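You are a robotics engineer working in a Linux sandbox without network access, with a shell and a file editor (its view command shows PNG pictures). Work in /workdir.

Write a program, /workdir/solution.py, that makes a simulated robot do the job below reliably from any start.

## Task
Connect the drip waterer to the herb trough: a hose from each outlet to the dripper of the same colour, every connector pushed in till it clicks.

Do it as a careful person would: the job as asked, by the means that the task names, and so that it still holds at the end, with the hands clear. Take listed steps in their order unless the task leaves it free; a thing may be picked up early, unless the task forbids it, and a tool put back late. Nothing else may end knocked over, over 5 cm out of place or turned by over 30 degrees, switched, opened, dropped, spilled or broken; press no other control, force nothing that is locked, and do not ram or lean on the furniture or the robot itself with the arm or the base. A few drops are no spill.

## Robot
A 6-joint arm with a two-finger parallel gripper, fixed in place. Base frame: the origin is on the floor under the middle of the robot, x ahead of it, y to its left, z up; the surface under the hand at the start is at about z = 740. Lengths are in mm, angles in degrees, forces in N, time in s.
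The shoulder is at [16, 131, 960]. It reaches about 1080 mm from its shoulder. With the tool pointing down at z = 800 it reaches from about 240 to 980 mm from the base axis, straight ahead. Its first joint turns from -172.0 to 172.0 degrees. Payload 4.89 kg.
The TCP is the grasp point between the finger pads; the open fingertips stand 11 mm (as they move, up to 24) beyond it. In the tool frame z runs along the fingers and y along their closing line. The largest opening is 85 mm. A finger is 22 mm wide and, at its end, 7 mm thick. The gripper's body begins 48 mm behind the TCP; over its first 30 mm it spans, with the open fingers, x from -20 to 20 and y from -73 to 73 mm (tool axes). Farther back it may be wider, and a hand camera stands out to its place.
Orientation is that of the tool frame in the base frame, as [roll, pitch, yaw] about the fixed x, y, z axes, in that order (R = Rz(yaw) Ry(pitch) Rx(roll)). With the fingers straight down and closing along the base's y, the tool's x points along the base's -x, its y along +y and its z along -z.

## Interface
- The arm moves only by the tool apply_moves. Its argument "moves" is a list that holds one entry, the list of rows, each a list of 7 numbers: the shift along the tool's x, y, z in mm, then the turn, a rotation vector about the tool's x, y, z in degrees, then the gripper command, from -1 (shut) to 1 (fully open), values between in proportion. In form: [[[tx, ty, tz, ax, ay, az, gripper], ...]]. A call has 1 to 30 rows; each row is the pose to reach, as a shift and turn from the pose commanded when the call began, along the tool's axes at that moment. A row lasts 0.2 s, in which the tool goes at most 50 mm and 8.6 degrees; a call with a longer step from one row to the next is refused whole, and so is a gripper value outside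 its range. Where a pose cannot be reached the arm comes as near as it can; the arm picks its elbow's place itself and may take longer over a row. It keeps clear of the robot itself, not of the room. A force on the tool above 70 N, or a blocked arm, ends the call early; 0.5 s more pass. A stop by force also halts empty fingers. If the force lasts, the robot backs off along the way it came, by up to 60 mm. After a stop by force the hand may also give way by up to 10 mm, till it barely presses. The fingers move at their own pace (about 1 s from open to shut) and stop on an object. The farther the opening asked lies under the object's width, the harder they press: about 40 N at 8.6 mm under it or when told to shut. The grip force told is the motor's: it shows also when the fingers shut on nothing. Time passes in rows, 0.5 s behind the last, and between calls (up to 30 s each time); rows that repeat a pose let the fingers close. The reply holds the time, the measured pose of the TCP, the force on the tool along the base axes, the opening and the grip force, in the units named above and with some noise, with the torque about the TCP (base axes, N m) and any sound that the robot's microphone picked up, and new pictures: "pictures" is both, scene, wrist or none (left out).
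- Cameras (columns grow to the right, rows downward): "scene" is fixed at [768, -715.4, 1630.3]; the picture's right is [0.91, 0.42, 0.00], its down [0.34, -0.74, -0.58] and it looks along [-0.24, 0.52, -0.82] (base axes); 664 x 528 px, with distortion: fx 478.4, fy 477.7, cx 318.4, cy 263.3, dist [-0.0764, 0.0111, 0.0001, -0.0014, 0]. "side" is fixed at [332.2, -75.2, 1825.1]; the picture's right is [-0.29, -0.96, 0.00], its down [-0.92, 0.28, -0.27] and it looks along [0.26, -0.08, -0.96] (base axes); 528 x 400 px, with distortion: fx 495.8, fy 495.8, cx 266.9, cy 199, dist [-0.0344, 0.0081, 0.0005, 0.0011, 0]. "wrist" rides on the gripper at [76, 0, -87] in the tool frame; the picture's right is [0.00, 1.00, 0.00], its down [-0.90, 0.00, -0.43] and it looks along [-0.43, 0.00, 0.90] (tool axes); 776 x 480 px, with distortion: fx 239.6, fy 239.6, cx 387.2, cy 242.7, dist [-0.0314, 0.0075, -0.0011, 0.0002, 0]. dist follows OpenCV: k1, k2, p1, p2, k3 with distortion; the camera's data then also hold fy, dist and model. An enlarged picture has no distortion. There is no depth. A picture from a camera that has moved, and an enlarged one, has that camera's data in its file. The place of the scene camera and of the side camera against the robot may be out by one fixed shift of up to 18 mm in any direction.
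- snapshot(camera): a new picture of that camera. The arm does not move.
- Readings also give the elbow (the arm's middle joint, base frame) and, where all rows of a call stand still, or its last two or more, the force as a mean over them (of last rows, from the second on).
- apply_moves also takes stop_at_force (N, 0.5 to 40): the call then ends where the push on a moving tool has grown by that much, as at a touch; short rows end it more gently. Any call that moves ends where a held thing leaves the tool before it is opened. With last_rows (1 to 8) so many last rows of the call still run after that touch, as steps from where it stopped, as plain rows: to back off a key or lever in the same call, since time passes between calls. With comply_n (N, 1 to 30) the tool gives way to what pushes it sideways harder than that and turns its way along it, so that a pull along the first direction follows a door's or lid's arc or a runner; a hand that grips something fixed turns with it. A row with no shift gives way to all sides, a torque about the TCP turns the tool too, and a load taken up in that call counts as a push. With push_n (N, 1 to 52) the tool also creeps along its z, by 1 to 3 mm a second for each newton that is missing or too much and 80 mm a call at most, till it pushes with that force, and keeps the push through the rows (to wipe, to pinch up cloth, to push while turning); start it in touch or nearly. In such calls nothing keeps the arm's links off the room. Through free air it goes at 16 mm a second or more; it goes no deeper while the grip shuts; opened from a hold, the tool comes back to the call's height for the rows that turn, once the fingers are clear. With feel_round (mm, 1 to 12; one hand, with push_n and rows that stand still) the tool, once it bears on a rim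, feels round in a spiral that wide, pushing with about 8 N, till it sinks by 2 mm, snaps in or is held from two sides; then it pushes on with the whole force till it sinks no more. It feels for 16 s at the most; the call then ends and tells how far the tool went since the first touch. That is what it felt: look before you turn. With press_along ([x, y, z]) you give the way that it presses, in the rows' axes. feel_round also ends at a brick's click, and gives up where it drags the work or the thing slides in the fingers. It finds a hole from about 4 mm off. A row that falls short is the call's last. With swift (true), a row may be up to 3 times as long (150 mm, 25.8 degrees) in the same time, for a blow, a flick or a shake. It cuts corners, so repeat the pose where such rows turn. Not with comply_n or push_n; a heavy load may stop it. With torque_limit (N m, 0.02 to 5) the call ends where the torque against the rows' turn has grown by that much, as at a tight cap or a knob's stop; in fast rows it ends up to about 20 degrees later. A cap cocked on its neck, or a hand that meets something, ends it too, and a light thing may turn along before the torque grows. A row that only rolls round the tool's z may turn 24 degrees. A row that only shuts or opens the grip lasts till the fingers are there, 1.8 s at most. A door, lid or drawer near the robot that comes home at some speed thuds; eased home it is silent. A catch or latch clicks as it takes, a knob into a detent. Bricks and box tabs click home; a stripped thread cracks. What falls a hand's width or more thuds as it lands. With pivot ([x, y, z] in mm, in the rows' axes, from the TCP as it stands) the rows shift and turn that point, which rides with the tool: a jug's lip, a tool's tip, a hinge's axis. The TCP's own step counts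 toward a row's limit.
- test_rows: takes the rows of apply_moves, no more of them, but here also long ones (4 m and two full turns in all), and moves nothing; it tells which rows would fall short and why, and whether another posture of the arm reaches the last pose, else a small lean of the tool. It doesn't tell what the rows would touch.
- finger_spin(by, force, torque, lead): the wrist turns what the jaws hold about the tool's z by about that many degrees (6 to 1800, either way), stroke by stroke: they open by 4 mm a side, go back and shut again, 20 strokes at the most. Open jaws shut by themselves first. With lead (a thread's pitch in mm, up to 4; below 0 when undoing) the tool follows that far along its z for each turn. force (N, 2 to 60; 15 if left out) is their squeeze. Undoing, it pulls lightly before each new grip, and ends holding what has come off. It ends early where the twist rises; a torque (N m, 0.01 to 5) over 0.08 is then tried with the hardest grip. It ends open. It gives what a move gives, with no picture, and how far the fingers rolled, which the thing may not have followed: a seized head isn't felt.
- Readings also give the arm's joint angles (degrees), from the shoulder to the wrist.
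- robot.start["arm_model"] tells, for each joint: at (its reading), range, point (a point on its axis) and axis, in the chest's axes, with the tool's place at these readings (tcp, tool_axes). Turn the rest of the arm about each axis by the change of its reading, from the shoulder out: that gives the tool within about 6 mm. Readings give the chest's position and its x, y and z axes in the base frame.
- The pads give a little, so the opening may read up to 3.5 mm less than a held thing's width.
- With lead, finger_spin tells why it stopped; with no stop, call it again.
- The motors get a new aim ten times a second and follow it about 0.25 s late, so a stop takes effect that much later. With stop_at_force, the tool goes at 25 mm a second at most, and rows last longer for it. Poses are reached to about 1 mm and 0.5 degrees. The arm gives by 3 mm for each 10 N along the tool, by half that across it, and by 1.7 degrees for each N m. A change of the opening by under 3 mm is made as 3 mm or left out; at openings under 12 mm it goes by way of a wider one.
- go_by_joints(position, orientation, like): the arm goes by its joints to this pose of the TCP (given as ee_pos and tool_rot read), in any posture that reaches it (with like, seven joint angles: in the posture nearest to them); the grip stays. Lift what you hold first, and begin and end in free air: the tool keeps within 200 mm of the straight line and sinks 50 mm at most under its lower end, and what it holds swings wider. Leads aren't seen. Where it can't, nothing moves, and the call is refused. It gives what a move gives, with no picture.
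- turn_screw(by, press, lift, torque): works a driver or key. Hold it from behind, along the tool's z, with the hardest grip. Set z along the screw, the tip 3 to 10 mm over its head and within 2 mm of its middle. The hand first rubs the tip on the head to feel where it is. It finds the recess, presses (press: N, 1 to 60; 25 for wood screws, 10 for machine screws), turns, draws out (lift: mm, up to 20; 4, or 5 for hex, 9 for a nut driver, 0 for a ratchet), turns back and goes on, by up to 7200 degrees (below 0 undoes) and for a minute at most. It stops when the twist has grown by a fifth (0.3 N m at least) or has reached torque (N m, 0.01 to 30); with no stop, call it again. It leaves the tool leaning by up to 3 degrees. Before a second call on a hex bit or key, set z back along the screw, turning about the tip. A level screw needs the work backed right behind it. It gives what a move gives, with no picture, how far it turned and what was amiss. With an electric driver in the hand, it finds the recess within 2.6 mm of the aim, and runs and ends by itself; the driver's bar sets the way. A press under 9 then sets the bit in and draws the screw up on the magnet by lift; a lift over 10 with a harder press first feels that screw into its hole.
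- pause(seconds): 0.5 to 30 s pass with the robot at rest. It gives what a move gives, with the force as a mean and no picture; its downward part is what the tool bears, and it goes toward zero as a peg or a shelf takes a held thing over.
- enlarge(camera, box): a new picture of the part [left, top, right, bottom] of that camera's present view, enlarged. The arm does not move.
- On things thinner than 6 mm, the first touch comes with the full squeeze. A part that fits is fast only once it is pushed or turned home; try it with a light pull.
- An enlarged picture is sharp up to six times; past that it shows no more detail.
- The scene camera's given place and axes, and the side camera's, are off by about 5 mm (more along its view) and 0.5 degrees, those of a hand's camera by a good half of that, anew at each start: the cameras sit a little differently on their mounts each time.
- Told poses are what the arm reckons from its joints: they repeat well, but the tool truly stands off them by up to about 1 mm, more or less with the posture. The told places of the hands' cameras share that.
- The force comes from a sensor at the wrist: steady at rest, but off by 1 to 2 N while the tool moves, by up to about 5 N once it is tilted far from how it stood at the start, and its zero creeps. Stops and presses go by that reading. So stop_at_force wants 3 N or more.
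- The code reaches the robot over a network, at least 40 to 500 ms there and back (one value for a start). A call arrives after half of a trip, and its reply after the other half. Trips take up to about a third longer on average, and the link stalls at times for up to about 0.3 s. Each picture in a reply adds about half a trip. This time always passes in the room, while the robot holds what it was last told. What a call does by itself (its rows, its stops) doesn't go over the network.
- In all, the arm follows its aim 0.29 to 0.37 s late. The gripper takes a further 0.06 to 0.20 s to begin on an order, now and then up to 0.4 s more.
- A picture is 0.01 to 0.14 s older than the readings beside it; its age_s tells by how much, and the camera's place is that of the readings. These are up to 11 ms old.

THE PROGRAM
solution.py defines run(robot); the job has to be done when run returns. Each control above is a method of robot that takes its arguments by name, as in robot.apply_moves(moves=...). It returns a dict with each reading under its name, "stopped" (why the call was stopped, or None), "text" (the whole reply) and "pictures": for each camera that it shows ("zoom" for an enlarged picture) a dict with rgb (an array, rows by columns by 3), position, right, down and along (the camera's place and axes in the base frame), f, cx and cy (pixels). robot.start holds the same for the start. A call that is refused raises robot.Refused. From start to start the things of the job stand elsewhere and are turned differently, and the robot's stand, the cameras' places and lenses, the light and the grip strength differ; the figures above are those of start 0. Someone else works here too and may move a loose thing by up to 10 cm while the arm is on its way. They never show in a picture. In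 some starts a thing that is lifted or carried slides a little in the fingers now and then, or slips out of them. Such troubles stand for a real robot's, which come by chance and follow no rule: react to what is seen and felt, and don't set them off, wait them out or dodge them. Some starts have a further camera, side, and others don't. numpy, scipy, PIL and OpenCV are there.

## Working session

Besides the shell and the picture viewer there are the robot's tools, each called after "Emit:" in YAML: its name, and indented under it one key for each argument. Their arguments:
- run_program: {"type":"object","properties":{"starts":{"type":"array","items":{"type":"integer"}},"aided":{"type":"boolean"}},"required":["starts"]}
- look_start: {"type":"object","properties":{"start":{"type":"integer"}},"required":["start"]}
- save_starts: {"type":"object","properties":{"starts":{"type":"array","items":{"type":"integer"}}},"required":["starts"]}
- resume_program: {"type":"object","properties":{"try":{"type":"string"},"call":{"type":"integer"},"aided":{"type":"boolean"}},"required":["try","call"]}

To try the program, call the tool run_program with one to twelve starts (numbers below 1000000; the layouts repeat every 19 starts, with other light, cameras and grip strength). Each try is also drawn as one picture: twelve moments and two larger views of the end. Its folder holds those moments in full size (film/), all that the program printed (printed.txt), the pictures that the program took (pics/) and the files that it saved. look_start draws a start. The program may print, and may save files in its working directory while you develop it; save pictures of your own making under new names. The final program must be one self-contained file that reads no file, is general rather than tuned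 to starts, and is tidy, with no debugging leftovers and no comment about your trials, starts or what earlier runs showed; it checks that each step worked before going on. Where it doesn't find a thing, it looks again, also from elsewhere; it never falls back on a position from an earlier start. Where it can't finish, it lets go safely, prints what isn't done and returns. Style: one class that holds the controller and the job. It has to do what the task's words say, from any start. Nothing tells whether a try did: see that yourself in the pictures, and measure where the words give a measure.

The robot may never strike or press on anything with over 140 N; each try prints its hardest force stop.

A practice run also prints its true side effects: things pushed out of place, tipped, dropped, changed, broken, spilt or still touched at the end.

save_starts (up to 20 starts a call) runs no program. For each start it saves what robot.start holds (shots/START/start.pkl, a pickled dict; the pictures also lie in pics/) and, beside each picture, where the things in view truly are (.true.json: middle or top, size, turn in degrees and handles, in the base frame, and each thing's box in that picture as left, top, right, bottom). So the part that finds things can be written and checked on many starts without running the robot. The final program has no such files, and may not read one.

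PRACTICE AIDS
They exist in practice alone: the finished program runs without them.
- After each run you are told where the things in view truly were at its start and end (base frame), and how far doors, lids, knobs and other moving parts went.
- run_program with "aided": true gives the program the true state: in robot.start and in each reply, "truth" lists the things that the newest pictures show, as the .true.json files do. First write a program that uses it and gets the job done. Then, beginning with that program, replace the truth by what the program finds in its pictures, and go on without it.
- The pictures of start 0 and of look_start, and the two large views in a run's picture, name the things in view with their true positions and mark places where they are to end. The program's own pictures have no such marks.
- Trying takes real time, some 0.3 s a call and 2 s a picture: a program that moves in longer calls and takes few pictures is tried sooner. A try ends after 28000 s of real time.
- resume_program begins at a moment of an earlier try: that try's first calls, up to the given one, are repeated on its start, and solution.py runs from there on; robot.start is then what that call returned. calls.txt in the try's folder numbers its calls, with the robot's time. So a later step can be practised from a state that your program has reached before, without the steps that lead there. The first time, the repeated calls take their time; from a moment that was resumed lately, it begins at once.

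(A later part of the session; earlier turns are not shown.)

Emit:
run_program:
  starts: [110,111,112,113,114,115,116,117]

```text
start 110: the program ran to its end; ended at 2337 s after 1038 calls; force stops 0; side effects: none; picture: runs/020_start110/film.png
truly, at the start (base frame, mm): drip hose middle [715.0, 184.0, 754.0]; hose connector middle [598.0, 211.0, 757.0], turned -93.0 degrees; hose connector middle [596.0, 171.0, 757.0], turned -93.0 degrees; drip hose middle [710.0, 104.0, 754.0]; hose connector middle [594.0, 131.0, 757.0], turned -93.0 degrees; hose connector middle [591.0, 91.0, 757.0], turned -93.0 degrees; drip hose middle [706.0, 25.0, 754.0]; hose connector middle [589.0, 51.0, 757.0], turned -93.0 degrees; hose connector middle [587.0, 12.0, 757.0], turned -93.0 degrees; drip hose middle [679.0, -440.0, 754.0]; hose connector middle [562.0, -413.0, 757.0], turned -93.0 degrees; hose connector middle [560.0, -453.0, 757.0], turned -93.0 degrees; drip hose middle [674.0, -529.0, 754.0]; hose connector middle [557.0, -503.0, 757.0], turned -93.0 degrees; hose connector middle [554.0, -543.0, 757.0], turned -93.0 degrees; drip waterer middle [604.0, -195.0, 792.0], turned -93.0 degrees
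truly, at the end (base frame, mm): drip hose middle [694.0, -130.0, 956.0]; hose connector middle [769.0, -134.0, 847.0], turned -158.0 degrees; hose connector middle [610.0, -115.0, 845.0], turned -106.0 degrees; drip hose middle [709.0, -154.0, 937.0]; hose connector middle [605.0, -195.0, 845.0], turned -49.0 degrees; hose connector middle [773.0, -65.0, 847.0], turned -104.0 degrees; drip hose middle [673.0, -248.0, 940.0]; hose connector middle [760.0, -274.0, 847.0], turned -153.0 degrees; hose connector middle [608.0, -156.0, 845.0], turned -147.0 degrees; drip hose middle [678.0, -296.0, 950.0]; hose connector middle [756.0, -343.0, 847.0], turned -107.0 degrees; hose connector middle [603.0, -235.0, 845.0], turned -104.0 degrees; drip hose middle [678.0, -186.0, 905.0]; hose connector middle [600.0, -274.0, 845.0], turned -103.0 degrees; hose connector middle [765.0, -205.0, 847.0], turned -156.0 degrees; herb trough middle [789.0, -206.0, 822.0], turned -93.0 degrees
Blue hose: a connector was lost or stopped on its way; looking again.
Purple hose: a connector was lost or stopped on its way; looking again.
Purple hose: a loose end had to be laid in a better place; looking again.
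Purple hose: a connector was lost or stopped on its way; looking again.
The purple hose has clicked in at both ends.
The blue hose has clicked in at both ends.
The green hose has clicked in at both ends.
The yellow hose has clicked in at both ends.
The red hose has clicked in at both ends.

start 111: the program ran to its end; ended at 3800 s after 2150 calls; force stops 0; side effects: none; picture: runs/020_start111/film.png
truly, at the start (base frame, mm): drip hose middle [821.0, -119.0, 754.0]; hose connector middle [746.0, -25.0, 757.0], turned -131.0 degrees; hose connector middle [720.0, -55.0, 757.0], turned -132.0 degrees; drip hose middle [768.0, -178.0, 754.0]; hose connector middle [693.0, -85.0, 757.0], turned -131.0 degrees; hose connector middle [667.0, -115.0, 757.0], turned -132.0 degrees; drip hose middle [715.0, -238.0, 754.0]; hose connector middle [640.0, -145.0, 757.0], turned -131.0 degrees; hose connector middle [614.0, -175.0, 757.0], turned -132.0 degrees; drip hose middle [407.0, -587.0, 754.0]; hose connector middle [332.0, -493.0, 757.0], turned -131.0 degrees; hose connector middle [305.0, -523.0, 757.0], turned -132.0 degrees; drip hose middle [348.0, -654.0, 754.0]; hose connector middle [272.0, -561.0, 757.0], turned -131.0 degrees; hose connector middle [246.0, -591.0, 757.0], turned -132.0 degrees
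truly, at the end (base frame, mm): drip hose middle [821.0, -119.0, 754.0]; hose connector middle [746.0, -25.0, 757.0], turned -131.0 degrees; hose connector middle [720.0, -55.0, 757.0], turned -132.0 degrees; drip hose middle [768.0, -178.0, 754.0]; hose connector middle [693.0, -85.0, 757.0], turned -131.0 degrees; hose connector middle [667.0, -115.0, 757.0], turned -132.0 degrees; drip hose middle [349.0, -626.0, 754.0]; hose connector middle [276.0, -533.0, 759.0], turned 19.0 degrees; hose connector middle [299.0, -518.0, 758.0], turned 36.0 degrees; drip hose middle [533.0, -420.0, 951.0]; hose connector middle [574.0, -507.0, 847.0], turned 162.0 degrees; hose connector middle [526.0, -319.0, 845.0], turned -176.0 degrees; drip hose middle [497.0, -472.0, 952.0]; hose connector middle [528.0, -559.0, 847.0], turned -134.0 degrees; hose connector middle [473.0, -379.0, 845.0], turned -177.0 degrees; drip waterer middle [500.0, -348.0, 792.0], turned -132.0 degrees
Yellow hose: a connector was lost or stopped on its way; looking again.
Yellow hose: the fingers missed a connector; looking again.
Yellow hose: a loose end had to be laid in a better place; looking again.
Blue hose: the fingers missed a connector; looking again.
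Blue hose: the fingers met something beside a hose; looking again.
Blue hose: the fingers met something beside a hose; looking again.
Blue hose: a loose end had to be laid in a better place; looking again.
Blue hose: the fingers met something beside a hose; looking again.
Blue hose: the fingers met something beside a hose; looking again.
Purple hose: the fingers met something beside a hose; looking again.
Purple hose: a loose end had to be laid in a better place; looking again.
Purple hose: the fingers met something beside a hose; looking again.
Purple hose: the fingers met something beside a hose; looking again.
Purple hose: a loose end had to be laid in a better place; looking again.
Purple hose: a connector is no longer where it was seen; looking again.
Purple hose: a connector was lost or stopped on its way; looking again.

start 112: the program ran to its end; ended at 3051 s after 1513 calls; force stops 0; side effects: none; picture: runs/020_start112/film.png
truly, at the start (base frame, mm): drip hose middle [564.0, -363.0, 754.0]; hose connector middle [501.0, -261.0, 757.0], turned -138.0 degrees; hose connector middle [471.0, -288.0, 757.0], turned -138.0 degrees; drip hose middle [505.0, -416.0, 754.0]; hose connector middle [441.0, -315.0, 757.0], turned -138.0 degrees; hose connector middle [411.0, -341.0, 757.0], turned -138.0 degrees; drip hose middle [445.0, -469.0, 754.0]; hose connector middle [381.0, -368.0, 757.0], turned -138.0 degrees; hose connector middle [351.0, -395.0, 757.0], turned -138.0 degrees; drip hose middle [98.0, -779.0, 754.0]; hose connector middle [34.0, -677.0, 757.0], turned -138.0 degrees; hose connector middle [4.0, -704.0, 757.0], turned -138.0 degrees; drip hose middle [31.0, -839.0, 754.0]; hose connector middle [-33.0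, -737.0, 757.0], turned -138.0 degrees; hose connector middle [-63.0, -764.0, 757.0], turned -138.0 degrees; drip waterer middle [218.0, -553.0, 792.0], turned -138.0 degrees
truly, at the end (base frame, mm): drip hose middle [328.0, -567.0, 957.0]; hose connector middle [377.0, -627.0, 847.0], turned 166.0 degrees; hose connector middle [278.0, -501.0, 845.0], turned -153.0 degrees; drip hose middle [318.0, -595.0, 938.0]; hose connector middle [218.0, -553.0, 845.0], turned -105.0 degrees; hose connector middle [430.0, -580.0, 847.0], turned -149.0 degrees; drip hose middle [227.0, -636.0, 943.0]; hose connector middle [273.0, -720.0, 847.0], turned 160.0 degrees; hose connector middle [248.0, -528.0, 845.0], turned 138.0 degrees; drip hose middle [251.0, -607.0, 912.0]; hose connector middle [325.0, -673.0, 847.0], turned 71.0 degrees; hose connector middle [159.0, -607.0, 845.0], turned -37.0 degrees; drip hose middle [207.0, -675.0, 952.0]; hose connector middle [221.0, -766.0, 847.0], turned -149.0 degrees; hose connector middle [188.0, -581.0, 845.0], turned -172.0 degrees; herb trough middle [341.0, -691.0, 822.0], turned -138.0 degrees
Yellow hose: a connector was lost or stopped on its way; looking again.
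Yellow hose: a loose end had to be laid in a better place; looking again.
Blue hose: a connector was lost or stopped on its way; looking again.
Blue hose: a loose end had to be laid in a better place; looking again.
Blue hose: a loose end had to be laid in a better place; looking again.
Blue hose: a connector was lost or stopped on its way; looking again.
Purple hose: a loose end had to be laid in a better place; looking again.
Purple hose: the hand met something on its way to a hose; looking again.
Purple hose: the fingers missed a hose; looking again.
Purple hose: a loose end had to be laid in a better place; looking again.
The purple hose has clicked in at both ends.
The blue hose has clicked in at both ends.
The green hose has clicked in at both ends.
The yellow hose has clicked in at both ends.
The red hose has clicked in at both ends.

start 113: the program ran to its end; ended at 2320 s after 1046 calls; force stops 0; side effects: none; picture: runs/020_start113/film.png
truly, at the start (base frame, mm): drip hose middle [619.0, 498.0, 754.0]; hose connector middle [500.0, 512.0, 757.0], turned -87.0 degrees; hose connector middle [502.0, 472.0, 757.0], turned -87.0 degrees; drip hose middle [623.0, 418.0, 754.0]; hose connector middle [504.0, 432.0, 757.0], turned -87.0 degrees; hose connector middle [506.0, 392.0, 757.0], turned -87.0 degrees; drip hose middle [627.0, 338.0, 754.0]; hose connector middle [508.0, 352.0, 757.0], turned -87.0 degrees; hose connector middle [510.0, 313.0, 757.0], turned -87.0 degrees; drip hose middle [649.0, -126.0, 754.0]; hose connector middle [530.0, -112.0, 757.0], turned -87.0 degrees; hose connector middle [532.0, -152.0, 757.0], turned -87.0 degrees; drip hose middle [654.0, -216.0, 754.0]; hose connector middle [535.0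, -202.0, 757.0], turned -87.0 degrees; hose connector middle [537.0, -242.0, 757.0], turned -87.0 degrees; drip waterer middle [549.0, 109.0, 792.0], turned -87.0 degrees
truly, at the end (base frame, mm): drip hose middle [629.0, 188.0, 957.0]; hose connector middle [707.0, 187.0, 847.0], turned -155.0 degrees; hose connector middle [547.0, 189.0, 845.0], turned -91.0 degrees; drip hose middle [647.0, 160.0, 937.0]; hose connector middle [550.0, 109.0, 844.0], turned -129.0 degrees; hose connector middle [704.0, 256.0, 847.0], turned -89.0 degrees; drip hose middle [621.0, 59.0, 934.0]; hose connector middle [714.0, 47.0, 847.0], turned -152.0 degrees; hose connector middle [549.0, 148.0, 845.0], turned -119.0 degrees; drip hose middle [637.0, 18.0, 951.0]; hose connector middle [717.0, -22.0, 847.0], turned -93.0 degrees; hose connector middle [553.0, 68.0, 845.0], turned -111.0 degrees; drip hose middle [616.0, 129.0, 909.0]; hose connector middle [554.0, 30.0, 845.0], turned -88.0 degrees; hose connector middle [711.0, 117.0, 847.0], turned -101.0 degrees; herb trough middle [734.0, 118.0, 822.0], turned -87.0 degrees
Purple hose: a connector was lost or stopped on its way; looking again.
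Purple hose: a connector was lost or stopped on its way; looking again.
Purple hose: a loose end had to be laid in a better place; looking again.
Green hose: a connector was lost or stopped on its way; looking again.
Green hose: a loose end had to be laid in a better place; looking again.
The red hose has clicked in at both ends.
The yellow hose has clicked in at both ends.
The green hose has clicked in at both ends.
The blue hose has clicked in at both ends.
The purple hose has clicked in at both ends.

start 114: the program ran to its end; ended at 2247 s after 1159 calls; force stops 0; side effects: none; picture: runs/020_start114/film.png
truly, at the start (base frame, mm): drip hose middle [630.0, 144.0, 754.0]; hose connector middle [511.0, 161.0, 757.0], turned -88.0 degrees; hose connector middle [513.0, 121.0, 757.0], turned -88.0 degrees; drip hose middle [632.0, 64.0, 754.0]; hose connector middle [514.0, 81.0, 757.0], turned -88.0 degrees; hose connector middle [515.0, 41.0, 757.0], turned -88.0 degrees; drip hose middle [634.0, -16.0, 754.0]; hose connector middle [516.0, 1.0, 757.0], turned -88.0 degrees; hose connector middle [517.0, -39.0, 757.0], turned -88.0 degrees; drip hose middle [647.0, -481.0, 754.0]; hose connector middle [528.0, -464.0, 757.0], turned -88.0 degrees; hose connector middle [530.0, -504.0, 757.0], turned -88.0 degrees; drip hose middle [650.0, -571.0, 754.0]; hose connector middle [531.0, -554.0, 757.0], turned -88.0 degrees; hose connector middle [532.0, -594.0, 757.0], turned -88.0 degrees; drip waterer middle [552.0, -243.0, 792.0], turned -88.0 degrees
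truly, at the end (base frame, mm): drip hose middle [635.0, -171.0, 957.0]; hose connector middle [711.0, -169.0, 847.0], turned -155.0 degrees; hose connector middle [551.0, -164.0, 845.0], turned -106.0 degrees; drip hose middle [653.0, -195.0, 937.0]; hose connector middle [552.0, -244.0, 845.0], turned -76.0 degrees; hose connector middle [709.0, -100.0, 847.0], turned -88.0 degrees; drip hose middle [624.0, -229.0, 927.0]; hose connector middle [714.0, -309.0, 847.0], turned -153.0 degrees; hose connector middle [551.0, -204.0, 845.0], turned 162.0 degrees; drip hose middle [641.0, -292.0, 916.0]; hose connector middle [716.0, -379.0, 847.0], turned -90.0 degrees; hose connector middle [554.0, -284.0, 845.0], turned -97.0 degrees; drip hose middle [665.0, -264.0, 884.0]; hose connector middle [555.0, -324.0, 845.0], turned -101.0 degrees; hose connector middle [713.0, -239.0, 847.0], turned -119.0 degrees
Yellow hose: a connector was lost or stopped on its way; looking again.
Purple hose: a connector was lost or stopped on its way; looking again.
Purple hose: a loose end had to be laid in a better place; looking again.
Purple hose: a loose end had to be laid in a better place; looking again.
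Purple hose: a loose end had to be laid in a better place; looking again.
Purple hose: a loose end had to be laid in a better place; looking again.
Green hose: a connector was lost or stopped on its way; looking again.
The red hose has clicked in at both ends.
The yellow hose has clicked in at both ends.
The green hose has clicked in at both ends.
The blue hose has clicked in at both ends.
The purple hose has clicked in at both ends.

start 115: the program ran to its end; ended at 3012 s after 1475 calls; force stops 0; side effects: none; picture: runs/020_start115/film.png
truly, at the start (base frame, mm): drip hose middle [758.0, -203.0, 754.0]; hose connector middle [691.0, -104.0, 757.0], turned -136.0 degrees; hose connector middle [663.0, -131.0, 757.0], turned -136.0 degrees; drip hose middle [701.0, -258.0, 754.0]; hose connector middle [634.0, -159.0, 757.0], turned -136.0 degrees; hose connector middle [605.0, -187.0, 757.0], turned -136.0 degrees; drip hose middle [643.0, -314.0, 754.0]; hose connector middle [576.0, -214.0, 757.0], turned -136.0 degrees; hose connector middle [547.0, -242.0, 757.0], turned -136.0 degrees; drip hose middle [306.0, -634.0, 754.0]; hose connector middle [239.0, -535.0, 757.0], turned -136.0 degrees; hose connector middle [210.0, -562.0, 757.0], turned -136.0 degrees; drip hose middle [241.0, -696.0, 754.0]; hose connector middle [174.0, -597.0, 757.0], turned -136.0 degrees; hose connector middle [145.0, -624.0, 757.0], turned -136.0 degrees; drip waterer middle [418.0, -404.0, 792.0], turned -136.0 degrees
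truly, at the end (base frame, mm): drip hose middle [531.0, -413.0, 956.0]; hose connector middle [580.0, -473.0, 847.0], turned -168.0 degrees; hose connector middle [477.0, -351.0, 845.0], turned -152.0 degrees; drip hose middle [517.0, -450.0, 935.0]; hose connector middle [418.0, -405.0, 845.0], turned -95.0 degrees; hose connector middle [630.0, -426.0, 848.0], turned -149.0 degrees; drip hose middle [445.0, -487.0, 947.0]; hose connector middle [479.0, -569.0, 847.0], turned 160.0 degrees; hose connector middle [448.0, -379.0, 845.0], turned 177.0 degrees; drip hose middle [408.0, -529.0, 950.0]; hose connector middle [428.0, -617.0, 847.0], turned -140.0 degrees; hose connector middle [390.0, -434.0, 845.0], turned -156.0 degrees; drip hose middle [481.0, -445.0, 907.0]; hose connector middle [361.0, -460.0, 845.0], turned -132.0 degrees; hose connector middle [529.0, -522.0, 847.0], turned 160.0 degrees; herb trough middle [546.0, -539.0, 822.0], turned -137.0 degrees
Purple hose: a connector was lost or stopped on its way; looking again.
Red hose: lost over the socket; looking again.
Green hose: a connector was lost or stopped on its way; looking again.
Green hose: a loose end had to be laid in a better place; looking again.
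Green hose: a loose end had to be laid in a better place; looking again.
Green hose: the fingers met something beside a hose; looking again.
Green hose: the fingers met something beside a hose; looking again.
Green hose: the fingers met something beside a hose; looking again.
Green hose: a loose end had to be laid in a better place; looking again.
Green hose: a loose end had to be laid in a better place; looking again.
Green hose: a loose end had to be laid in a better place; looking again.
The purple hose has clicked in at both ends.
The blue hose has clicked in at both ends.
The green hose has clicked in at both ends.
The yellow hose has clicked in at both ends.
The red hose has clicked in at both ends.

start 116: the program ran to its end; ended at 2420 s after 1087 calls; force stops 0; side effects: none; picture: runs/020_start116/film.png
truly, at the start (base frame, mm): drip hose middle [672.0, -464.0, 754.0]; hose connector middle [608.0, -362.0, 757.0], turned -139.0 degrees; hose connector middle [578.0, -388.0, 757.0], turned -139.0 degrees; drip hose middle [611.0, -517.0, 754.0]; hose connector middle [548.0, -415.0, 757.0], turned -139.0 degrees; hose connector middle [518.0, -441.0, 757.0], turned -139.0 degrees; drip hose middle [551.0, -569.0, 754.0]; hose connector middle [488.0, -467.0, 757.0], turned -139.0 degrees; hose connector middle [458.0, -494.0, 757.0], turned -139.0 degrees; drip hose middle [202.0, -877.0, 754.0]; hose connector middle [139.0, -775.0, 757.0], turned -139.0 degrees; hose connector middle [109.0, -801.0, 757.0], turned -139.0 degrees; drip hose middle [135.0, -936.0, 754.0]; hose connector middle [72.0, -834.0, 757.0], turned -139.0 degrees; hose connector middle [42.0, -861.0, 757.0], turned -139.0 degrees
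truly, at the end (base frame, mm): drip hose middle [438.0, -660.0, 956.0]; hose connector middle [483.0, -725.0, 847.0], turned -170.0 degrees; hose connector middle [384.0, -599.0, 845.0], turned -151.0 degrees; drip hose middle [422.0, -697.0, 936.0]; hose connector middle [324.0, -652.0, 845.0], turned -93.0 degrees; hose connector middle [535.0, -679.0, 847.0], turned -151.0 degrees; drip hose middle [350.0, -734.0, 950.0]; hose connector middle [378.0, -818.0, 847.0], turned 156.0 degrees; hose connector middle [354.0, -627.0, 845.0], turned 125.0 degrees; drip hose middle [305.0, -776.0, 948.0]; hose connector middle [325.0, -863.0, 847.0], turned -138.0 degrees; hose connector middle [294.0, -679.0, 845.0], turned -131.0 degrees; drip hose middle [382.0, -691.0, 913.0]; hose connector middle [264.0, -704.0, 845.0], turned -146.0 degrees; hose connector middle [430.0, -772.0, 847.0], turned -157.0 degrees; drip waterer middle [324.0, -652.0, 792.0], turned -139.0 degrees
Yellow hose: a connector was lost or stopped on its way; looking again.
Purple hose: a loose end had to be laid in a better place; looking again.
Purple hose: a connector was lost or stopped on its way; looking again.
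Red hose: a connector was lost or stopped on its way; looking again.
Red hose: a loose end had to be laid in a better place; looking again.
The purple hose has clicked in at both ends.
The blue hose has clicked in at both ends.
The green hose has clicked in at both ends.
The yellow hose has clicked in at both ends.
The red hose has clicked in at both ends.

start 117: the program ran to its end; ended at 5209 s after 2429 calls; force stops 0; side effects: none; picture: runs/020_start117/film.png
truly, at the start (base frame, mm): drip hose middle [800.0, -109.0, 754.0]; hose connector middle [727.0, -14.0, 757.0], turned -133.0 degrees; hose connector middle [700.0, -43.0, 757.0], turned -133.0 degrees; drip hose middle [745.0, -167.0, 754.0]; hose connector middle [673.0, -72.0, 757.0], turned -133.0 degrees; hose connector middle [645.0, -101.0, 757.0], turned -133.0 degrees; drip hose middle [690.0, -226.0, 754.0]; hose connector middle [618.0, -130.0, 757.0], turned -133.0 degrees; hose connector middle [590.0, -159.0, 757.0], turned -133.0 degrees; drip hose middle [372.0, -564.0, 754.0]; hose connector middle [299.0, -469.0, 757.0], turned -133.0 degrees; hose connector middle [272.0, -498.0, 757.0], turned -133.0 degrees; drip hose middle [310.0, -630.0, 754.0]; hose connector middle [238.0, -535.0, 757.0], turned -133.0 degrees; hose connector middle [210.0, -564.0, 757.0], turned -133.0 degrees; drip waterer middle [472.0, -329.0, 792.0], turned -133.0 degrees
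truly, at the end (base frame, mm): drip hose middle [569.0, -353.0, 956.0]; hose connector middle [637.0, -388.0, 847.0], turned -169.0 degrees; hose connector middle [497.0, -303.0, 845.0], turned -136.0 degrees; drip hose middle [562.0, -347.0, 939.0]; hose connector middle [438.0, -356.0, 845.0], turned -132.0 degrees; hose connector middle [684.0, -337.0, 847.0], turned -134.0 degrees; drip hose middle [467.0, -432.0, 940.0]; hose connector middle [540.0, -489.0, 849.0], turned 152.0 degrees; hose connector middle [468.0, -330.0, 845.0], turned -180.0 degrees; drip hose middle [431.0, -493.0, 853.0]; hose connector middle [440.0, -468.0, 757.0], turned -21.0 degrees; hose connector middle [379.0, -411.0, 847.0], turned -51.0 degrees; drip hose middle [444.0, -470.0, 952.0]; hose connector middle [493.0, -540.0, 847.0], turned -141.0 degrees; hose connector middle [409.0, -384.0, 845.0], turned -156.0 degrees; drip waterer middle [438.0, -357.0, 792.0], turned -138.0 degrees
Blue hose: a connector was lost or stopped on its way; looking again.
Purple hose: the fingers met something beside a hose; looking again.
Purple hose: the fingers met something beside a hose; looking again.
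Purple hose: a connector was lost or stopped on its way; looking again.
Purple hose: a loose end had to be laid in a better place; looking again.
Purple hose: a loose end had to be laid in a better place; looking again.
Purple hose: a loose end had to be laid in a better place; looking again.
Purple hose: a loose end had to be laid in a better place; looking again.
Purple hose: a loose end had to be laid in a better place; looking again.
Purple hose: a connector is no longer where it was seen; looking again.
Purple hose: a connector was lost or stopped on its way; looking again.
Green hose: a connector was lost or stopped on its way; looking again.
Green hose: a loose end had to be laid in a better place; looking again.
Purple hose: a connector is not to be seen where it was; looking again.
Purple hose: a loose end had to be laid in a better place; looking again.
Purple hose: a loose end had to be laid in a better place; looking again.
```

```bash
cd /workdir; ls; ls runs | tail -5; wc -l dev/core.py; cat dev/lg3.sh; cat dev/mk.sh
```

```text
dev
pics
runs
shots
solution.py
start0
020_start113
020_start114
020_start115
020_start116
020_start117
1406 dev/core.py
# lg3.sh runs... : troubles and what led to them
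for r in "$@"; do echo -n "${r##*start}: "; grep -v '^ ' $r/log.txt | grep 'TROUBLE\|LAY\|FAULT drop at\|PLAN\| B \|END\|CRASH\|CAPPED\|ROW\|Error' | awk '/FAULT drop|TROUBLE|LAY|ROW/{if(!on)print prev; on=1} on||/END|CRASH|CAPPED|Error/{print} /PLAN/{if(seen)on=0; seen=1} /TROUBLE/{seen=0} {prev=$0}' | grep -v 'laid in a better' | sed 's/^#\([0-9]*\) t[0-9]* /\1 /; s/TROUBLE /!/; s/a connector //; s/was lost or stopped on its way/lost/; s/ lean \([0-9]*\).*cost / l\1 c/; s/ err.*//; s/  */ /g; s/\[ /[/g; s/PLAN//; s/from //; s/ dir.*//; s/FAULT drop at/DROP/; s/the fingers //; s/something beside a hose//' | paste -sd'|' | cut -c1-${C:-1500}; done
cd /workdir; cat dev/core.py dev/hooks.py > solution.py; python3 -c "import ast;ast.parse(open('solution.py').read())"
```

```bash
cd /workdir; sed -n 1,480p dev/core.py
```

```text
"""Connects each outlet of a drip waterer to the dripper of the same colour in a herb trough.

Lengths are in mm and angles in degrees. A connector is a pair (middle of its body, unit vector
towards its tip); a tool pose is a pair (TCP, rotation matrix), both in the base frame.
"""
import collections
import colorsys
import contextlib
import itertools

import cv2
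import numpy as np
from numpy.linalg import norm
from scipy import ndimage, optimize
from scipy.spatial import cKDTree
from scipy.spatial.distance import cdist
from scipy.spatial.transform import Rotation

EAST, UP = np.array([1.0, 0.0, 0.0]), np.array([0.0, 0.0, 1.0])
OUTLETS, DRIPPERS = 0, 1
HUES = {"red": 0, "orange": 25, "yellow": 50, "green": 120, "blue": 220, "purple": 285}

# The arm, and the joint angles that it is kept within.
UPPER_ARM, FOREARM, SIDE_STEP, WRIST_STEP, HAND = 425.0, 392.0, 134.0, 100.0, 242.3
JOINT_LOW = np.array([-165, -30, 12, -60, 20, -170])
JOINT_HIGH = np.array([165, 105, 154, 238, 144, 170])

# The hand, in the tool frame.
OPENING, FINGER_END, PAD_HALF = 30.0, 24.0, 11.0
GAZE = np.array([-0.15, 0.0, 0.99])  # middle of what the wrist camera sees past the fingers
HAND_BOXES = [  # (x from, x to, y from, y to, z from, z to) at OPENING, mirrored in y
    (-11, 11, 15, 22, -10, 24), (-12, 12, 16, 29, -15, 6), (-14, 14, 16, 39, -45, -12),
    (-20, 20, 0, 63, -88, -45), (-39, 39, -39, 39, -215, -85), (-58, -38, -22, 22, -120, -70),
    (66, 96, -15, 15, -113, -82), (38, 84, -14, 14, -128, -105)]

# A connector, along its axis from the middle of its body, and its hose.
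TIP, BODY, BOOT = 23.0, 12.0, 20.0
HOSE_LENGTH, TRACE_STEP = 405.0, 6.0
HANG = 175.0  # how far a hose's free end hangs below the other, when that is held upright
LANDINGS = np.array([(67, 21), (65, 32), (60, 43)])  # and how far beside and ahead of it
DETOURS = np.array([(0, 0), (40, 0), (0, -50), (40, -50), (60, -80)])  # of the held end; the free one follows half way

# How a connector looks.
FAR_EDGES = [  # straight pieces of one half of its outline: two ends of (along, towards the eye, sideways)
    ((11, 2.9, 7), (6, 2.9, 7)), ((6, 2.9, 7), (1, 2.9, 7)), ((0, 2.9, 7), (-5, 2.9, 7)), ((-5, 2.9, 7), (-10, 2.9, 7)),
    ((21.5, 0, 3), (19, 0, 3)), ((19, 0, 3), (16.5, 0, 3)), ((-15, 0, 4.2), (-19, 0, 3.5)), ((12, 7, 0), (12, 7, 2.6)),
    ((12, 6.4, 3.5), (12, 3.5, 6.4)), ((-12, 7, 0), (-12, 7, 2.6)), ((23, 2, 0), (23, 2, 1))]
HELD_EDGES = [  # the same for what shows between the fingers; the last piece is the end of the tip
    ((21.5, 0, 3), (18.5, 0, 3)), ((18.5, 0, 3), (15.5, 0, 3)), ((11, 7, 2.9), (5, 7, 2.9)),
    ((-3, 7, 2.9), (-10, 7, 2.9)), ((-15, 0, 4.15), (-19, 0, 3.6)), ((12, 7, 0), (12, 7, 2.6)),
    ((12, 6.4, 3.5), (12, 3.5, 6.4)), ((-20, 3.5, 0), (-20, 2.9, 2)), ((22, 2.9, 0.8), (22, 1.8, 2.4)),
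    ((22.1, 0, 2.9), (22.9, 0, 2.1)), ((23, 2, 0), (23, 1.6, 1.2))]
FAINT = {"looks": 0.2, "colour": 0.03}  # the step at which an edge counts half
FAR_FIT = [("looks", 5), ("looks", 4), ("looks", 3), ("looks", 2), ("colour", 1.2), ("colour", 1.2)]
HELD_FIT = [("colour", 0.8), ("colour", 0.5), ("colour", 0.3), ("colour", 0.3)]
GREY, BRASS, BLACK = 0, 1, 2
PATTERN = [(-15, GREY), (-9, GREY), (0, GREY), (9, GREY), (17, BRASS), (21, BRASS), (-25, BLACK), (-32, BLACK)]

# The waterer and the trough, measured from the tops of their sockets.
TABLE, SOCKET_RADIUS, OUTLET_HEIGHT = 740.0, 12.0, 85.0
CASES = [((0, 0, -60), (47, 107, 50)), ((26, 0, -74), (49, 178, 50))]  # middle and half size
PLANT_OFFSET, PLANT_RADIUS, PLANT_HEIGHT = 47.0, 22.0, 52.0
ARCH_HEIGHT, CLEAR_HEIGHT, EYE_HEIGHT = 215.0, 250.0, 385.0

# The work. Places to search and to park in are given from the outlets: towards the trough, along the row.
LIFT, HOVER, TOUCH_DOWN, DEPTH, SET_BACK = 60.0, 20.0, 40.0, 3.0, 4.0
PATIENCE, TRIES = 10, 14  # failures after which a colour is put off, and given up
AWKWARD = 70  # the cost of a plan that is worth bettering
LEANS, ROUNDS, BACK_OFFS = np.arange(30, 86, 5), np.arange(0, 360, 15), (70, 170)
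SEARCH = [(out, side * along) for out, along in ((0, 295), (80, 100), (200, 300), (0, 520), (-140, 120), (300, 100),
                                                 (200, 520), (0, 230)) for side in (1, -1)]
CLOSE_LOOKS = [  # (row to look at or None for both, eye from there, heading)
    (None, (-200, 0, 300), 180), (None, (-40, 200, 300), 90), (None, (-40, -200, 300), 270),
    (OUTLETS, (0, 50, 210), 120), (OUTLETS, (-60, -50, 210), 240), (DRIPPERS, (-80, 0, 230), 180)]
PARKING = list(itertools.product((-25, 50, 125, 200), (-345, -280, -220, -165, 165, 220, 280, 345), [0]))
PECKS = sorted(((1.6 * (a + b % 2 / 2), 1.4 * b) for a in range(-3, 4) for b in range(-2, 3)),
               key=lambda peck: np.hypot(peck[0], 1.3 * peck[1]))[:19]


def unit(v):
    return np.asarray(v, float) / norm(v, axis=-1, keepdims=True)


def dot(a, b):
    return (a * b).sum(-1)


def across(v, axis):
    """The direction of v, less its part along the axis."""
    return unit(v - dot(v, axis)[..., None] * axis + 1e-9)


def frame(z, x):
    z, x = np.broadcast_arrays(unit(z), across(x, unit(z)))
    return np.stack([x, np.cross(z, x), z], -1)


def swung(v, axis, degrees):
    """v turned about an axis at right angles to it."""
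    a = np.radians(degrees)[..., None]
    return np.cos(a) * v + np.sin(a) * np.cross(axis, v)


def angle(a, b):
    return np.degrees(np.arccos(np.clip(dot(unit(a), unit(b)), -1, 1)))


def yaw_between(a, b):
    """The turn about the vertical that takes one direction to another."""
    return np.degrees(np.arctan2(a[..., 0] * b[..., 1] - a[..., 1] * b[..., 0], dot(a[..., :2], b[..., :2])))


def ramp(x, zero, one):
    return np.clip((x - zero) / (one - zero), 0, 1)


def lattice(*axes):
    return np.stack(np.meshgrid(*axes, indexing="ij"), -1)


def project(view, points):
    """Pixels of points in a picture; what is behind the camera falls outside it."""
    d = (points - view["position"]) @ view["axes"]
    x, y = np.moveaxis(d[..., :2] / np.maximum(d[..., 2:], 1e-3), -1, 0)
    if view.get("dist") is not None:
        r = np.minimum(x * x + y * y, 3)
        x, y = np.array([x, y]) * (1 + view["dist"][0] * r + view["dist"][1] * r * r)
    return np.stack([view["f"] * x + view["cx"], view.get("fy", view["f"]) * y + view["cy"]], -1)


def sample(image, pixels):
    flat = np.clip(pixels, -9, 9999).astype(np.float32).reshape(-1, 2)
    grid = np.pad(flat, ((0, -len(flat) % 1024), (0, 0))).reshape(-1, 1024, 2)
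    values = cv2.remap(image, grid, None, cv2.INTER_LINEAR).reshape(-1, *image.shape[2:])
    return values[:len(flat)].reshape(pixels.shape[:-1] + image.shape[2:])


def top_view(view, middle, half, grain):
    """The picture redrawn on the level plane through `middle`, and the plane's points."""
    steps = np.arange(-half, half + grain / 2, grain)
    points = middle + lattice(steps, steps, [0])[:, :, 0]
    return sample(view["rgb"].astype(np.float32), project(view, points)), points


def ring_mean(image, inner, outer, grain):
    n = int(outer / grain) + 1
    radius = np.hypot(*np.mgrid[-n:n + 1, -n:n + 1]) * grain
    ring = ((radius >= inner) & (radius <= outer)).astype(np.float32)
    return cv2.filter2D(image, -1, ring / ring.sum())


def tint_match(pixels, colours):
    """How well pixels agree with colours, whatever their brightness."""
    a, b = (rgb / (rgb.sum(-1, keepdims=True) + 10) for rgb in (pixels, colours))
    return np.exp(-dot(a - b, a - b) / 0.1 ** 2)


def peaks(score, size, least):
    found = np.argwhere((score == ndimage.maximum_filter(score, size)) & (score > least))
    return tuple(found[np.argsort(-score[tuple(found.T)])].T)


def socket_score(image, grain):
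    """How much each place of a top view is an evenly coloured face round a colourless hole."""
    face = ring_mean(image, 5.5, 9.5, grain)
    spread = np.sqrt(np.maximum(ring_mean(image ** 2, 5.5, 9.5, grain) - face ** 2, 0).sum(-1))
    hole, colour = ring_mean(np.ptp(image, axis=-1), 0, 3.2, grain), np.ptp(face, axis=-1)
    return (colour - hole - 1.5 * spread) / (colour + 15), face


def find_hole(view, near, within):
    """Where the hole of a socket shows on the level plane through `near`, or None."""
    grain, border = 0.25, 40
    image, points = top_view(view, near, within + border * grain, grain)
    score, face = socket_score(image, grain)
    score = score[border:-border, border:-border]
    if score.max() < 0.15:
        return None
    best = tuple(np.add(np.unravel_index(score.argmax(), score.shape), border))
    pale, hole = ramp(np.ptp(image, axis=-1) / np.ptp(face[best]), 0.75, 0.3), points[best]
    for _ in range(3):
        weight = pale * (norm(points - hole, axis=-1) < 5.5) + 1e-9
        hole = (points * weight[..., None]).sum((0, 1)) / weight.sum()
    return hole


def outline(view, middle, axis, edges):
    """Pixels of the ends of a connector's edge pieces."""
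    towards = across(view["position"] - middle, axis)
    basis = np.stack([axis, towards, np.cross(axis, towards)], -2)
    both_halves = np.concatenate([edges, np.multiply(edges, [1, 1, -1])])
    return project(view, middle[..., None, None, :] + both_halves @ basis[..., None, :, :])


def edge_contrast(image, ends, offsets):
    """The image's step across each edge piece at offsets (pixels) from it, and the pieces' normals."""
    first, run = ends[..., 0, :], ends[..., 1, :] - ends[..., 0, :]
    normal = unit(run[..., ::-1] * [1, -1] + 1e-9)
    on_edge = first[..., None, :] + np.linspace(0.1, 0.9, 5)[:, None] * run[..., None, :]
    pixels = on_edge[..., None, :] + offsets[:, None] * normal[..., None, None, :]
    step = sample(image, pixels + normal[..., None, None, :]) - sample(image, pixels - normal[..., None, None, :])
    return norm(step.mean(-3), axis=-1), normal


def fit_connector(views, middle, axis, edges, rounds):
    """Draws a connector's outline onto the edges in the pictures; gives it and the share of edges met.

    Each round names the image to use and how far (mm) to seek. Each of several pictures may be a little off.
    """
    basis = frame(axis, UP + [0.3, 0.2, 0])[:, :2]
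    scales = [view["f"] / norm(middle - view["position"]) for view in views]
    priors = np.append(np.full(5, 0.02), np.full(2 * len(views), 0.5))

    def connector(x):
        return middle + x[:3], unit(axis + basis @ x[3:5] / BOOT)

    def outlines(x):
        return [outline(v, *connector(x), edges) + off * k for v, off, k in zip(views, x[5:].reshape(-1, 2), scales)]

    def gaps(x):
        return dot(np.mean(outlines(x), 2) - places, normals) / np.reshape(scales, (-1, 1))

    x, steps = np.zeros(len(priors)), np.linspace(-1, 1, 41)
    for image, reach in rounds:
        marks = []
        for view, ends, scale in zip(views, outlines(x), scales):
            contrast, normal = edge_contrast(view[image], ends, steps * reach * scale)
            crest = contrast == ndimage.maximum_filter1d(contrast, 3, axis=1)
            crest[:, [0, -1]] = False
            best = (crest * np.sqrt(contrast) * np.exp(-0.5 * steps ** 2)).argmax(1)
            found = (crest * contrast)[np.arange(len(best)), best]
            mark = ends.mean(1) + normal * steps[best, None] * reach * scale
            marks.append((mark, normal, found / (found + FAINT[image])))
        places, normals, weights = map(np.array, zip(*marks))
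        x = optimize.least_squares(lambda x: np.append(gaps(x) * weights, x * priors), x,
                                   loss="cauchy", f_scale=reach / 4).x
    return connector(x), np.mean((np.abs(gaps(x)) < reach / 2) & (weights > 0.25))


def likeness(view, middles, axes):
    """How much a picture looks as if connectors lay there: grey body, brass tip and black hose."""
    return np.mean([sample(view["looks"], project(view, middles + s * axes))[..., kind] for s, kind in PATTERN], axis=0)


def refit_connector(view, middle, axis):
    """A connector's shift from where it was seen before, by one picture; None if it does not show near there."""
    ray, steps = unit(middle - view["position"]), np.arange(-20, 21)
    shifts = lattice(steps, steps, [0]).reshape(-1, 3) @ frame(ray, axis).T
    axes, sideways = swung(axis, across(ray, axis), np.arange(-16, 17, 4)), unit(np.cross(ray, axis))
    score = sum(likeness(view, middle + shifts[:, None] + aside * sideways, axes) for aside in (-1.5, 1.5)) / 2
    best, way = np.unravel_index((score - 0.005 * norm(shifts, axis=1)[:, None]).argmax(), score.shape)
    (found, _), met = fit_connector([view], middle + shifts[best], axes[way], FAR_EDGES, FAR_FIT[2:])
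    ray, shift = unit(found - view["position"]), found - middle
    if met < 0.5 or score[best, way] < 0.5:
        return None
    return shift - ray * (shift[2] / ray[2] if ray[2] < -0.5 else shift @ ray)


def straight(start, goal):
    """The straight way between two poses, as a function of the share of it that is done."""
    turn = Rotation.from_matrix(start[1].T @ goal[1]).as_rotvec()
    return lambda share: (start[0] + share * (goal[0] - start[0]),
                          start[1] @ Rotation.from_rotvec(share * turn).as_matrix())


def paced(way, step, twist=8.0):
    """Poses along a way, at most `step` mm and `twist` degrees apart."""
    share = np.linspace(0, 1, 400)
    positions, turns = way(share[:, None])
    turned = np.degrees(Rotation.from_matrix(turns[:-1].swapaxes(1, 2) @ turns[1:]).magnitude())
    rows = np.append(0, np.cumsum(np.maximum(norm(np.diff(positions, axis=0), axis=1) / step, turned / twist) + 1e-9))
    return list(zip(*way(np.interp(np.linspace(0, rows[-1], int(rows[-1]) + 2)[1:], rows, share)[:, None])))


def hand_balls():
    """The hand as balls (x, y, z, radius) in the tool frame."""
    balls = []
    for box in np.reshape(HAND_BOXES, (-1, 3, 2)):
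        radius = np.ptp(box, axis=1).min() / 2
        axes = [np.linspace(a + radius, b - radius, int(np.ceil((b - a) / radius / 1.5 - 4 / 3 - 1e-6)) + 1)
                for a, b in box]
        balls += [(*p, radius) for p in lattice(*axes).reshape(-1, 3)]
        if radius < 30:
            balls += [(*p, 0) for p in lattice(*box).reshape(-1, 3)]
    return np.unique(np.concatenate([balls, np.multiply(balls, [1, -1, 1, 1])]), axis=0)


def grip_pose(middle, axis, heading, lean, depth):
    """The tool pose that holds a connector, leaning off its axis, with the fingers pointing along `heading`."""
    cos, sin = np.cos(np.radians(lean))[..., None], np.sin(np.radians(lean))[..., None]
    turn = frame(cos * axis + sin * heading, sin * axis - cos * heading)
    end = middle + (BODY - SET_BACK - PAD_HALF * sin) * axis + np.asarray(depth)[..., None] * heading
    return end - FINGER_END * turn[..., 2], turn


def holding_pose(held, heading, tip):
    """The tool pose that has a held connector upright with its tip at this place."""
    turn = frame(-UP, heading) @ frame(held[1], UP).T
    return tip - turn @ (held[0] + TIP * held[1]), turn


def carry_yaws(connector, grips, seats):
    """How far a connector is twisted about the vertical between each way round of taking it and of seating it."""
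    upright = Rotation.align_vectors([-UP], [connector[1]])[0]
    return yaw_between(upright.apply(grips[1][0, :, :, 1])[:, None], seats[1][0, :, :, 1])


def same_hose(one, other):
    """Whether two traces, from either end, run along the same hose."""
    return np.median(cdist(one, other).min(1)) < 8


def piece(connector, hose, at):
    """The piece of a loose end at a point of its hose, in the form of a connector; at 0 it is the connector itself."""
    return (hose[at], unit(hose[at - 2] - hose[at + 2])) if at else connector


def u_shape(connector, end):
    """Points along a hose that leaves a connector and turns back to another end."""
    boot, axis = connector[0] - BOOT * connector[1], connector[1]
    lead = (boot - end) @ axis
    leg = (HOSE_LENGTH - norm(boot - end - lead * axis) + lead) / 2
    corners = np.array([boot, boot - leg * axis, end - (leg - lead) * axis, end])
    lengths = np.append(0, np.cumsum(norm(np.diff(corners, axis=0), axis=1)))
    return np.transpose([np.interp(np.arange(0, HOSE_LENGTH, TRACE_STEP), lengths, x) for x in corners.T])


# A loose end is a connector with the points along its hose. The rest of a plan holds for a hose's first end only.
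Plan = collections.namedtuple("Plan", "cost grip seat row connector hose landing detour", defaults=(None, None))


class Trouble(Exception):
    """A step that did not work out, and the tool poses that are better avoided from now on."""

    def __init__(self, what, *poses):
        super().__init__(what)
        self.poses = poses


class HoseJob:
    def __init__(self, robot):
        self.robot = robot
        self.shoulder = np.array(robot.start["chest position"]) + robot.start["arm_model"]["point"][0]
        self.clicks = self.surveys = self.layings = 0
        self.read(robot.start)
        self.aim, self.opening = self.pose, 85.0
        lens = self.view_of(robot.start["pictures"]["wrist"])
        self.lens = dict(lens, position=(lens["position"] - self.pose[0]) @ self.pose[1],
                         axes=self.pose[1].T @ lens["axes"])
        self.mount = np.zeros(6)  # the wrist camera's shift and turn from where it is said to be
        self.white = np.full(3, 200.0)
        self.balls = hand_balls()
        self.sockets = np.zeros((2, 5, 3))  # [outlets or drippers, colour]
        self.colours = np.zeros((2, 5, 3))
        self.filled = np.zeros((2, 5), bool)
        self.hoses = {}  # colour: points along its hose
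        self.free_ends = {}  # colour: where the second connector of its hose was last known to be
        self.spares = []  # (connector, points along its hose) for the ends of the loose hoses
        self.joined = np.zeros(5, bool)  # colours whose hose was seen to run from outlet to dripper
        self.failed = []  # tool poses at which a try went wrong
        self.trail = [self.aim]  # tool poses from where the fingers last shut
        self.top = TABLE + 10 + OUTLET_HEIGHT  # height of the outlets

    # ---------------------------------------------------------------- the arm

    def joints(self, position, turn):
        """Joint angles for tool poses (NaN if there are none), and points along the wrist and forearm."""
        z = turn[..., 2]
        wrist = position - HAND * z - self.shoulder
        with np.errstate(invalid="ignore"):
            base = np.arctan2(wrist[..., 1], wrist[..., 0]) - np.arcsin(SIDE_STEP / norm(wrist[..., :2], axis=-1))
            ahead = swung(EAST, UP, np.degrees(base))
            left = np.cross(UP, ahead)
            pitch = np.degrees(np.arctan2(dot(z, ahead), z[..., 2])) % 360 - 90
            link = swung(UP, left, pitch)
            end = wrist - WRIST_STEP * link - SIDE_STEP * left
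            elbow = np.arccos((dot(end, end) - UPPER_ARM ** 2 - FOREARM ** 2) / (2 * UPPER_ARM * FOREARM))
            lift = (np.arctan2(dot(end, ahead), end[..., 2])
                    - np.arctan2(FOREARM * np.sin(elbow), UPPER_ARM + FOREARM * np.cos(elbow)))
            roll = np.arctan2(-dot(turn[..., 0], np.cross(z, link)), -dot(turn[..., 0], link))
            base, lift, elbow, roll = np.degrees([base, lift, elbow, roll])
            q = np.stack([base, lift, elbow, lift + elbow - pitch + 90, angle(z, left), roll], -1)
        fore = swung(UP, left, lift + elbow)
        return q, self.shoulder + np.stack([wrist, end + SIDE_STEP * left, end, end - 100 * fore, end - 200 * fore], -2)

    def reaches(self, position, turn):
        q = self.joints(position, turn)[0]
        base, lift = q[..., 0], q[..., 1]
        clear_of_stand = (lift > -6 - 0.3 * np.maximum(60 - base, 0)) & (base > -103 - 0.55 * np.maximum(lift - 22, 0))
        return ((q > JOINT_LOW) & (q < JOINT_HIGH)).all(-1) & clear_of_stand

    def tool_pose(self, q):
        base, lift, elbow, bend, swing, roll = np.moveaxis(q, -1, 0)
        left, pitch = swung(EAST, UP, base + 90), lift + elbow - bend + 90
        upper, fore, link = (swung(UP, left, degrees) for degrees in (lift, lift + elbow, pitch))
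        z = swung(left, -link, swing)
        position = self.shoulder + UPPER_ARM * upper + FOREARM * fore + SIDE_STEP * left + WRIST_STEP * link + HAND * z
        return position, frame(z, -swung(link, z, roll))

    def read(self, reply):
        self.reply = reply
        turn = Rotation.from_euler("xyz", reply["tool_rot"], degrees=True).as_matrix()
        self.pose = np.array(reply["ee_pos"], float), turn
        self.force = np.array(reply.get("mean force", reply["ft_force"]), float)
        sounds = [line for line in reply["text"].splitlines() if line.startswith("heard")]
        self.clicks += any("snap" in line or "click" in line for line in sounds)

    def follow(self, poses, **options):
        """Sends the tool through poses, one to a row; tells whether it got to the end.

        The force's zero changes as the tool tilts, so a call that watches the force turns only a little.
        """
        grip = min(self.opening / 42.5 - 1, 1.0)
        while poses:
            origin, axes = self.aim
            rows = np.array([[*(p - origin) @ axes, *Rotation.from_matrix(axes.T @ r).as_rotvec(degrees=True), grip]
                             for p, r in poses[:30]])
            count = np.cumprod(norm(rows[:, 3:6], axis=1) < (22 if options else 170)).sum()
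            self.read(self.robot.apply_moves(moves=[rows[:count].tolist()], **options))
            if self.reply["stopped"] or "out of reach" in self.reply["text"]:
                self.aim = self.pose
                return False
            self.aim, poses = poses[count - 1], poses[count:]
        return True

    def go(self, position, turn=None, step=40.0, rest=0, **options):
        """Moves the tool along a straight line, then holds still for some rows."""
        goal = position, self.aim[1] if turn is None else turn
        return self.follow(paced(straight(self.aim, goal), step) + [goal] * rest, **options)

    def settle(self):
        """Comes to rest in free air, so that the next move starts from the measured pose."""
        self.follow([self.aim] * 2)
        self.aim = self.pose

    def set_opening(self, opening):
        self.opening = opening
        self.follow([self.aim] * 4)

    def highest(self, position, turn):
        """The pose raised towards the free air above the hoses, as far as the arm reaches."""
        above = position + np.arange(0, max(self.top + CLEAR_HEIGHT - position[2], 0) + 5, 10)[:, None] * UP
        return above[max(np.cumprod(self.reaches(above, turn)).sum() - 1, 0)], turn

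    def sweep(self, start, goal, level):
        """The way between two poses that the joints allow, kept up at a level and within reach."""
        first, last = (self.joints(*pose)[0] for pose in (start, goal))
        if np.isnan(first + last).any():
            return straight(start, goal)

        def way(lift, inward):
            def poses(share):
                positions, turns = self.tool_pose(first + share * (last - first))
                middle = np.minimum(1, 4 * np.minimum(share, 1 - share))
                line = start[0][2] + share * (goal[0][2] - start[0][2])
                wanted = line + middle * np.maximum(level - line, 0)
                return (positions + lift * np.maximum(wanted - positions[:, 2:], 0) * UP
                        + inward * middle * across(self.shoulder - positions, UP)), turns
            return poses

        ways = [way(lift, inward) for lift in (1, 0.7, 0.4, 0) for inward in (0, 50, -50, 100, -100)]
        return max(ways, key=lambda poses: self.reaches(*poses(np.linspace(0, 1, 40)[:, None])).sum())

    def travel(self, position, turn):
        """Moves the empty hand to a pose by way of the free air above the hoses."""
        self.go(*self.highest(*self.aim), step=48)
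        return self.follow(paced(self.sweep(self.aim, (position, turn), self.top + CLEAR_HEIGHT), 48))

    def descend(self, position, turn):
        """Goes down to a pose, slowly and ready to stop once among the rigid things."""
        above = position + max(self.top + 110 - position[2], 0) * UP
        if self.aim[0][2] > above[2] and not self.go(above, turn, step=35):
            return False
        return self.go(position, turn, step=5, stop_at_force=9)

    # ---------------------------------------------------------------- the things in the way

    def row_frame(self, row):
        """Middle and axes (away from the waterer's front, along the row, up) of a row of sockets."""
        middle = self.sockets[row].mean(0)
```

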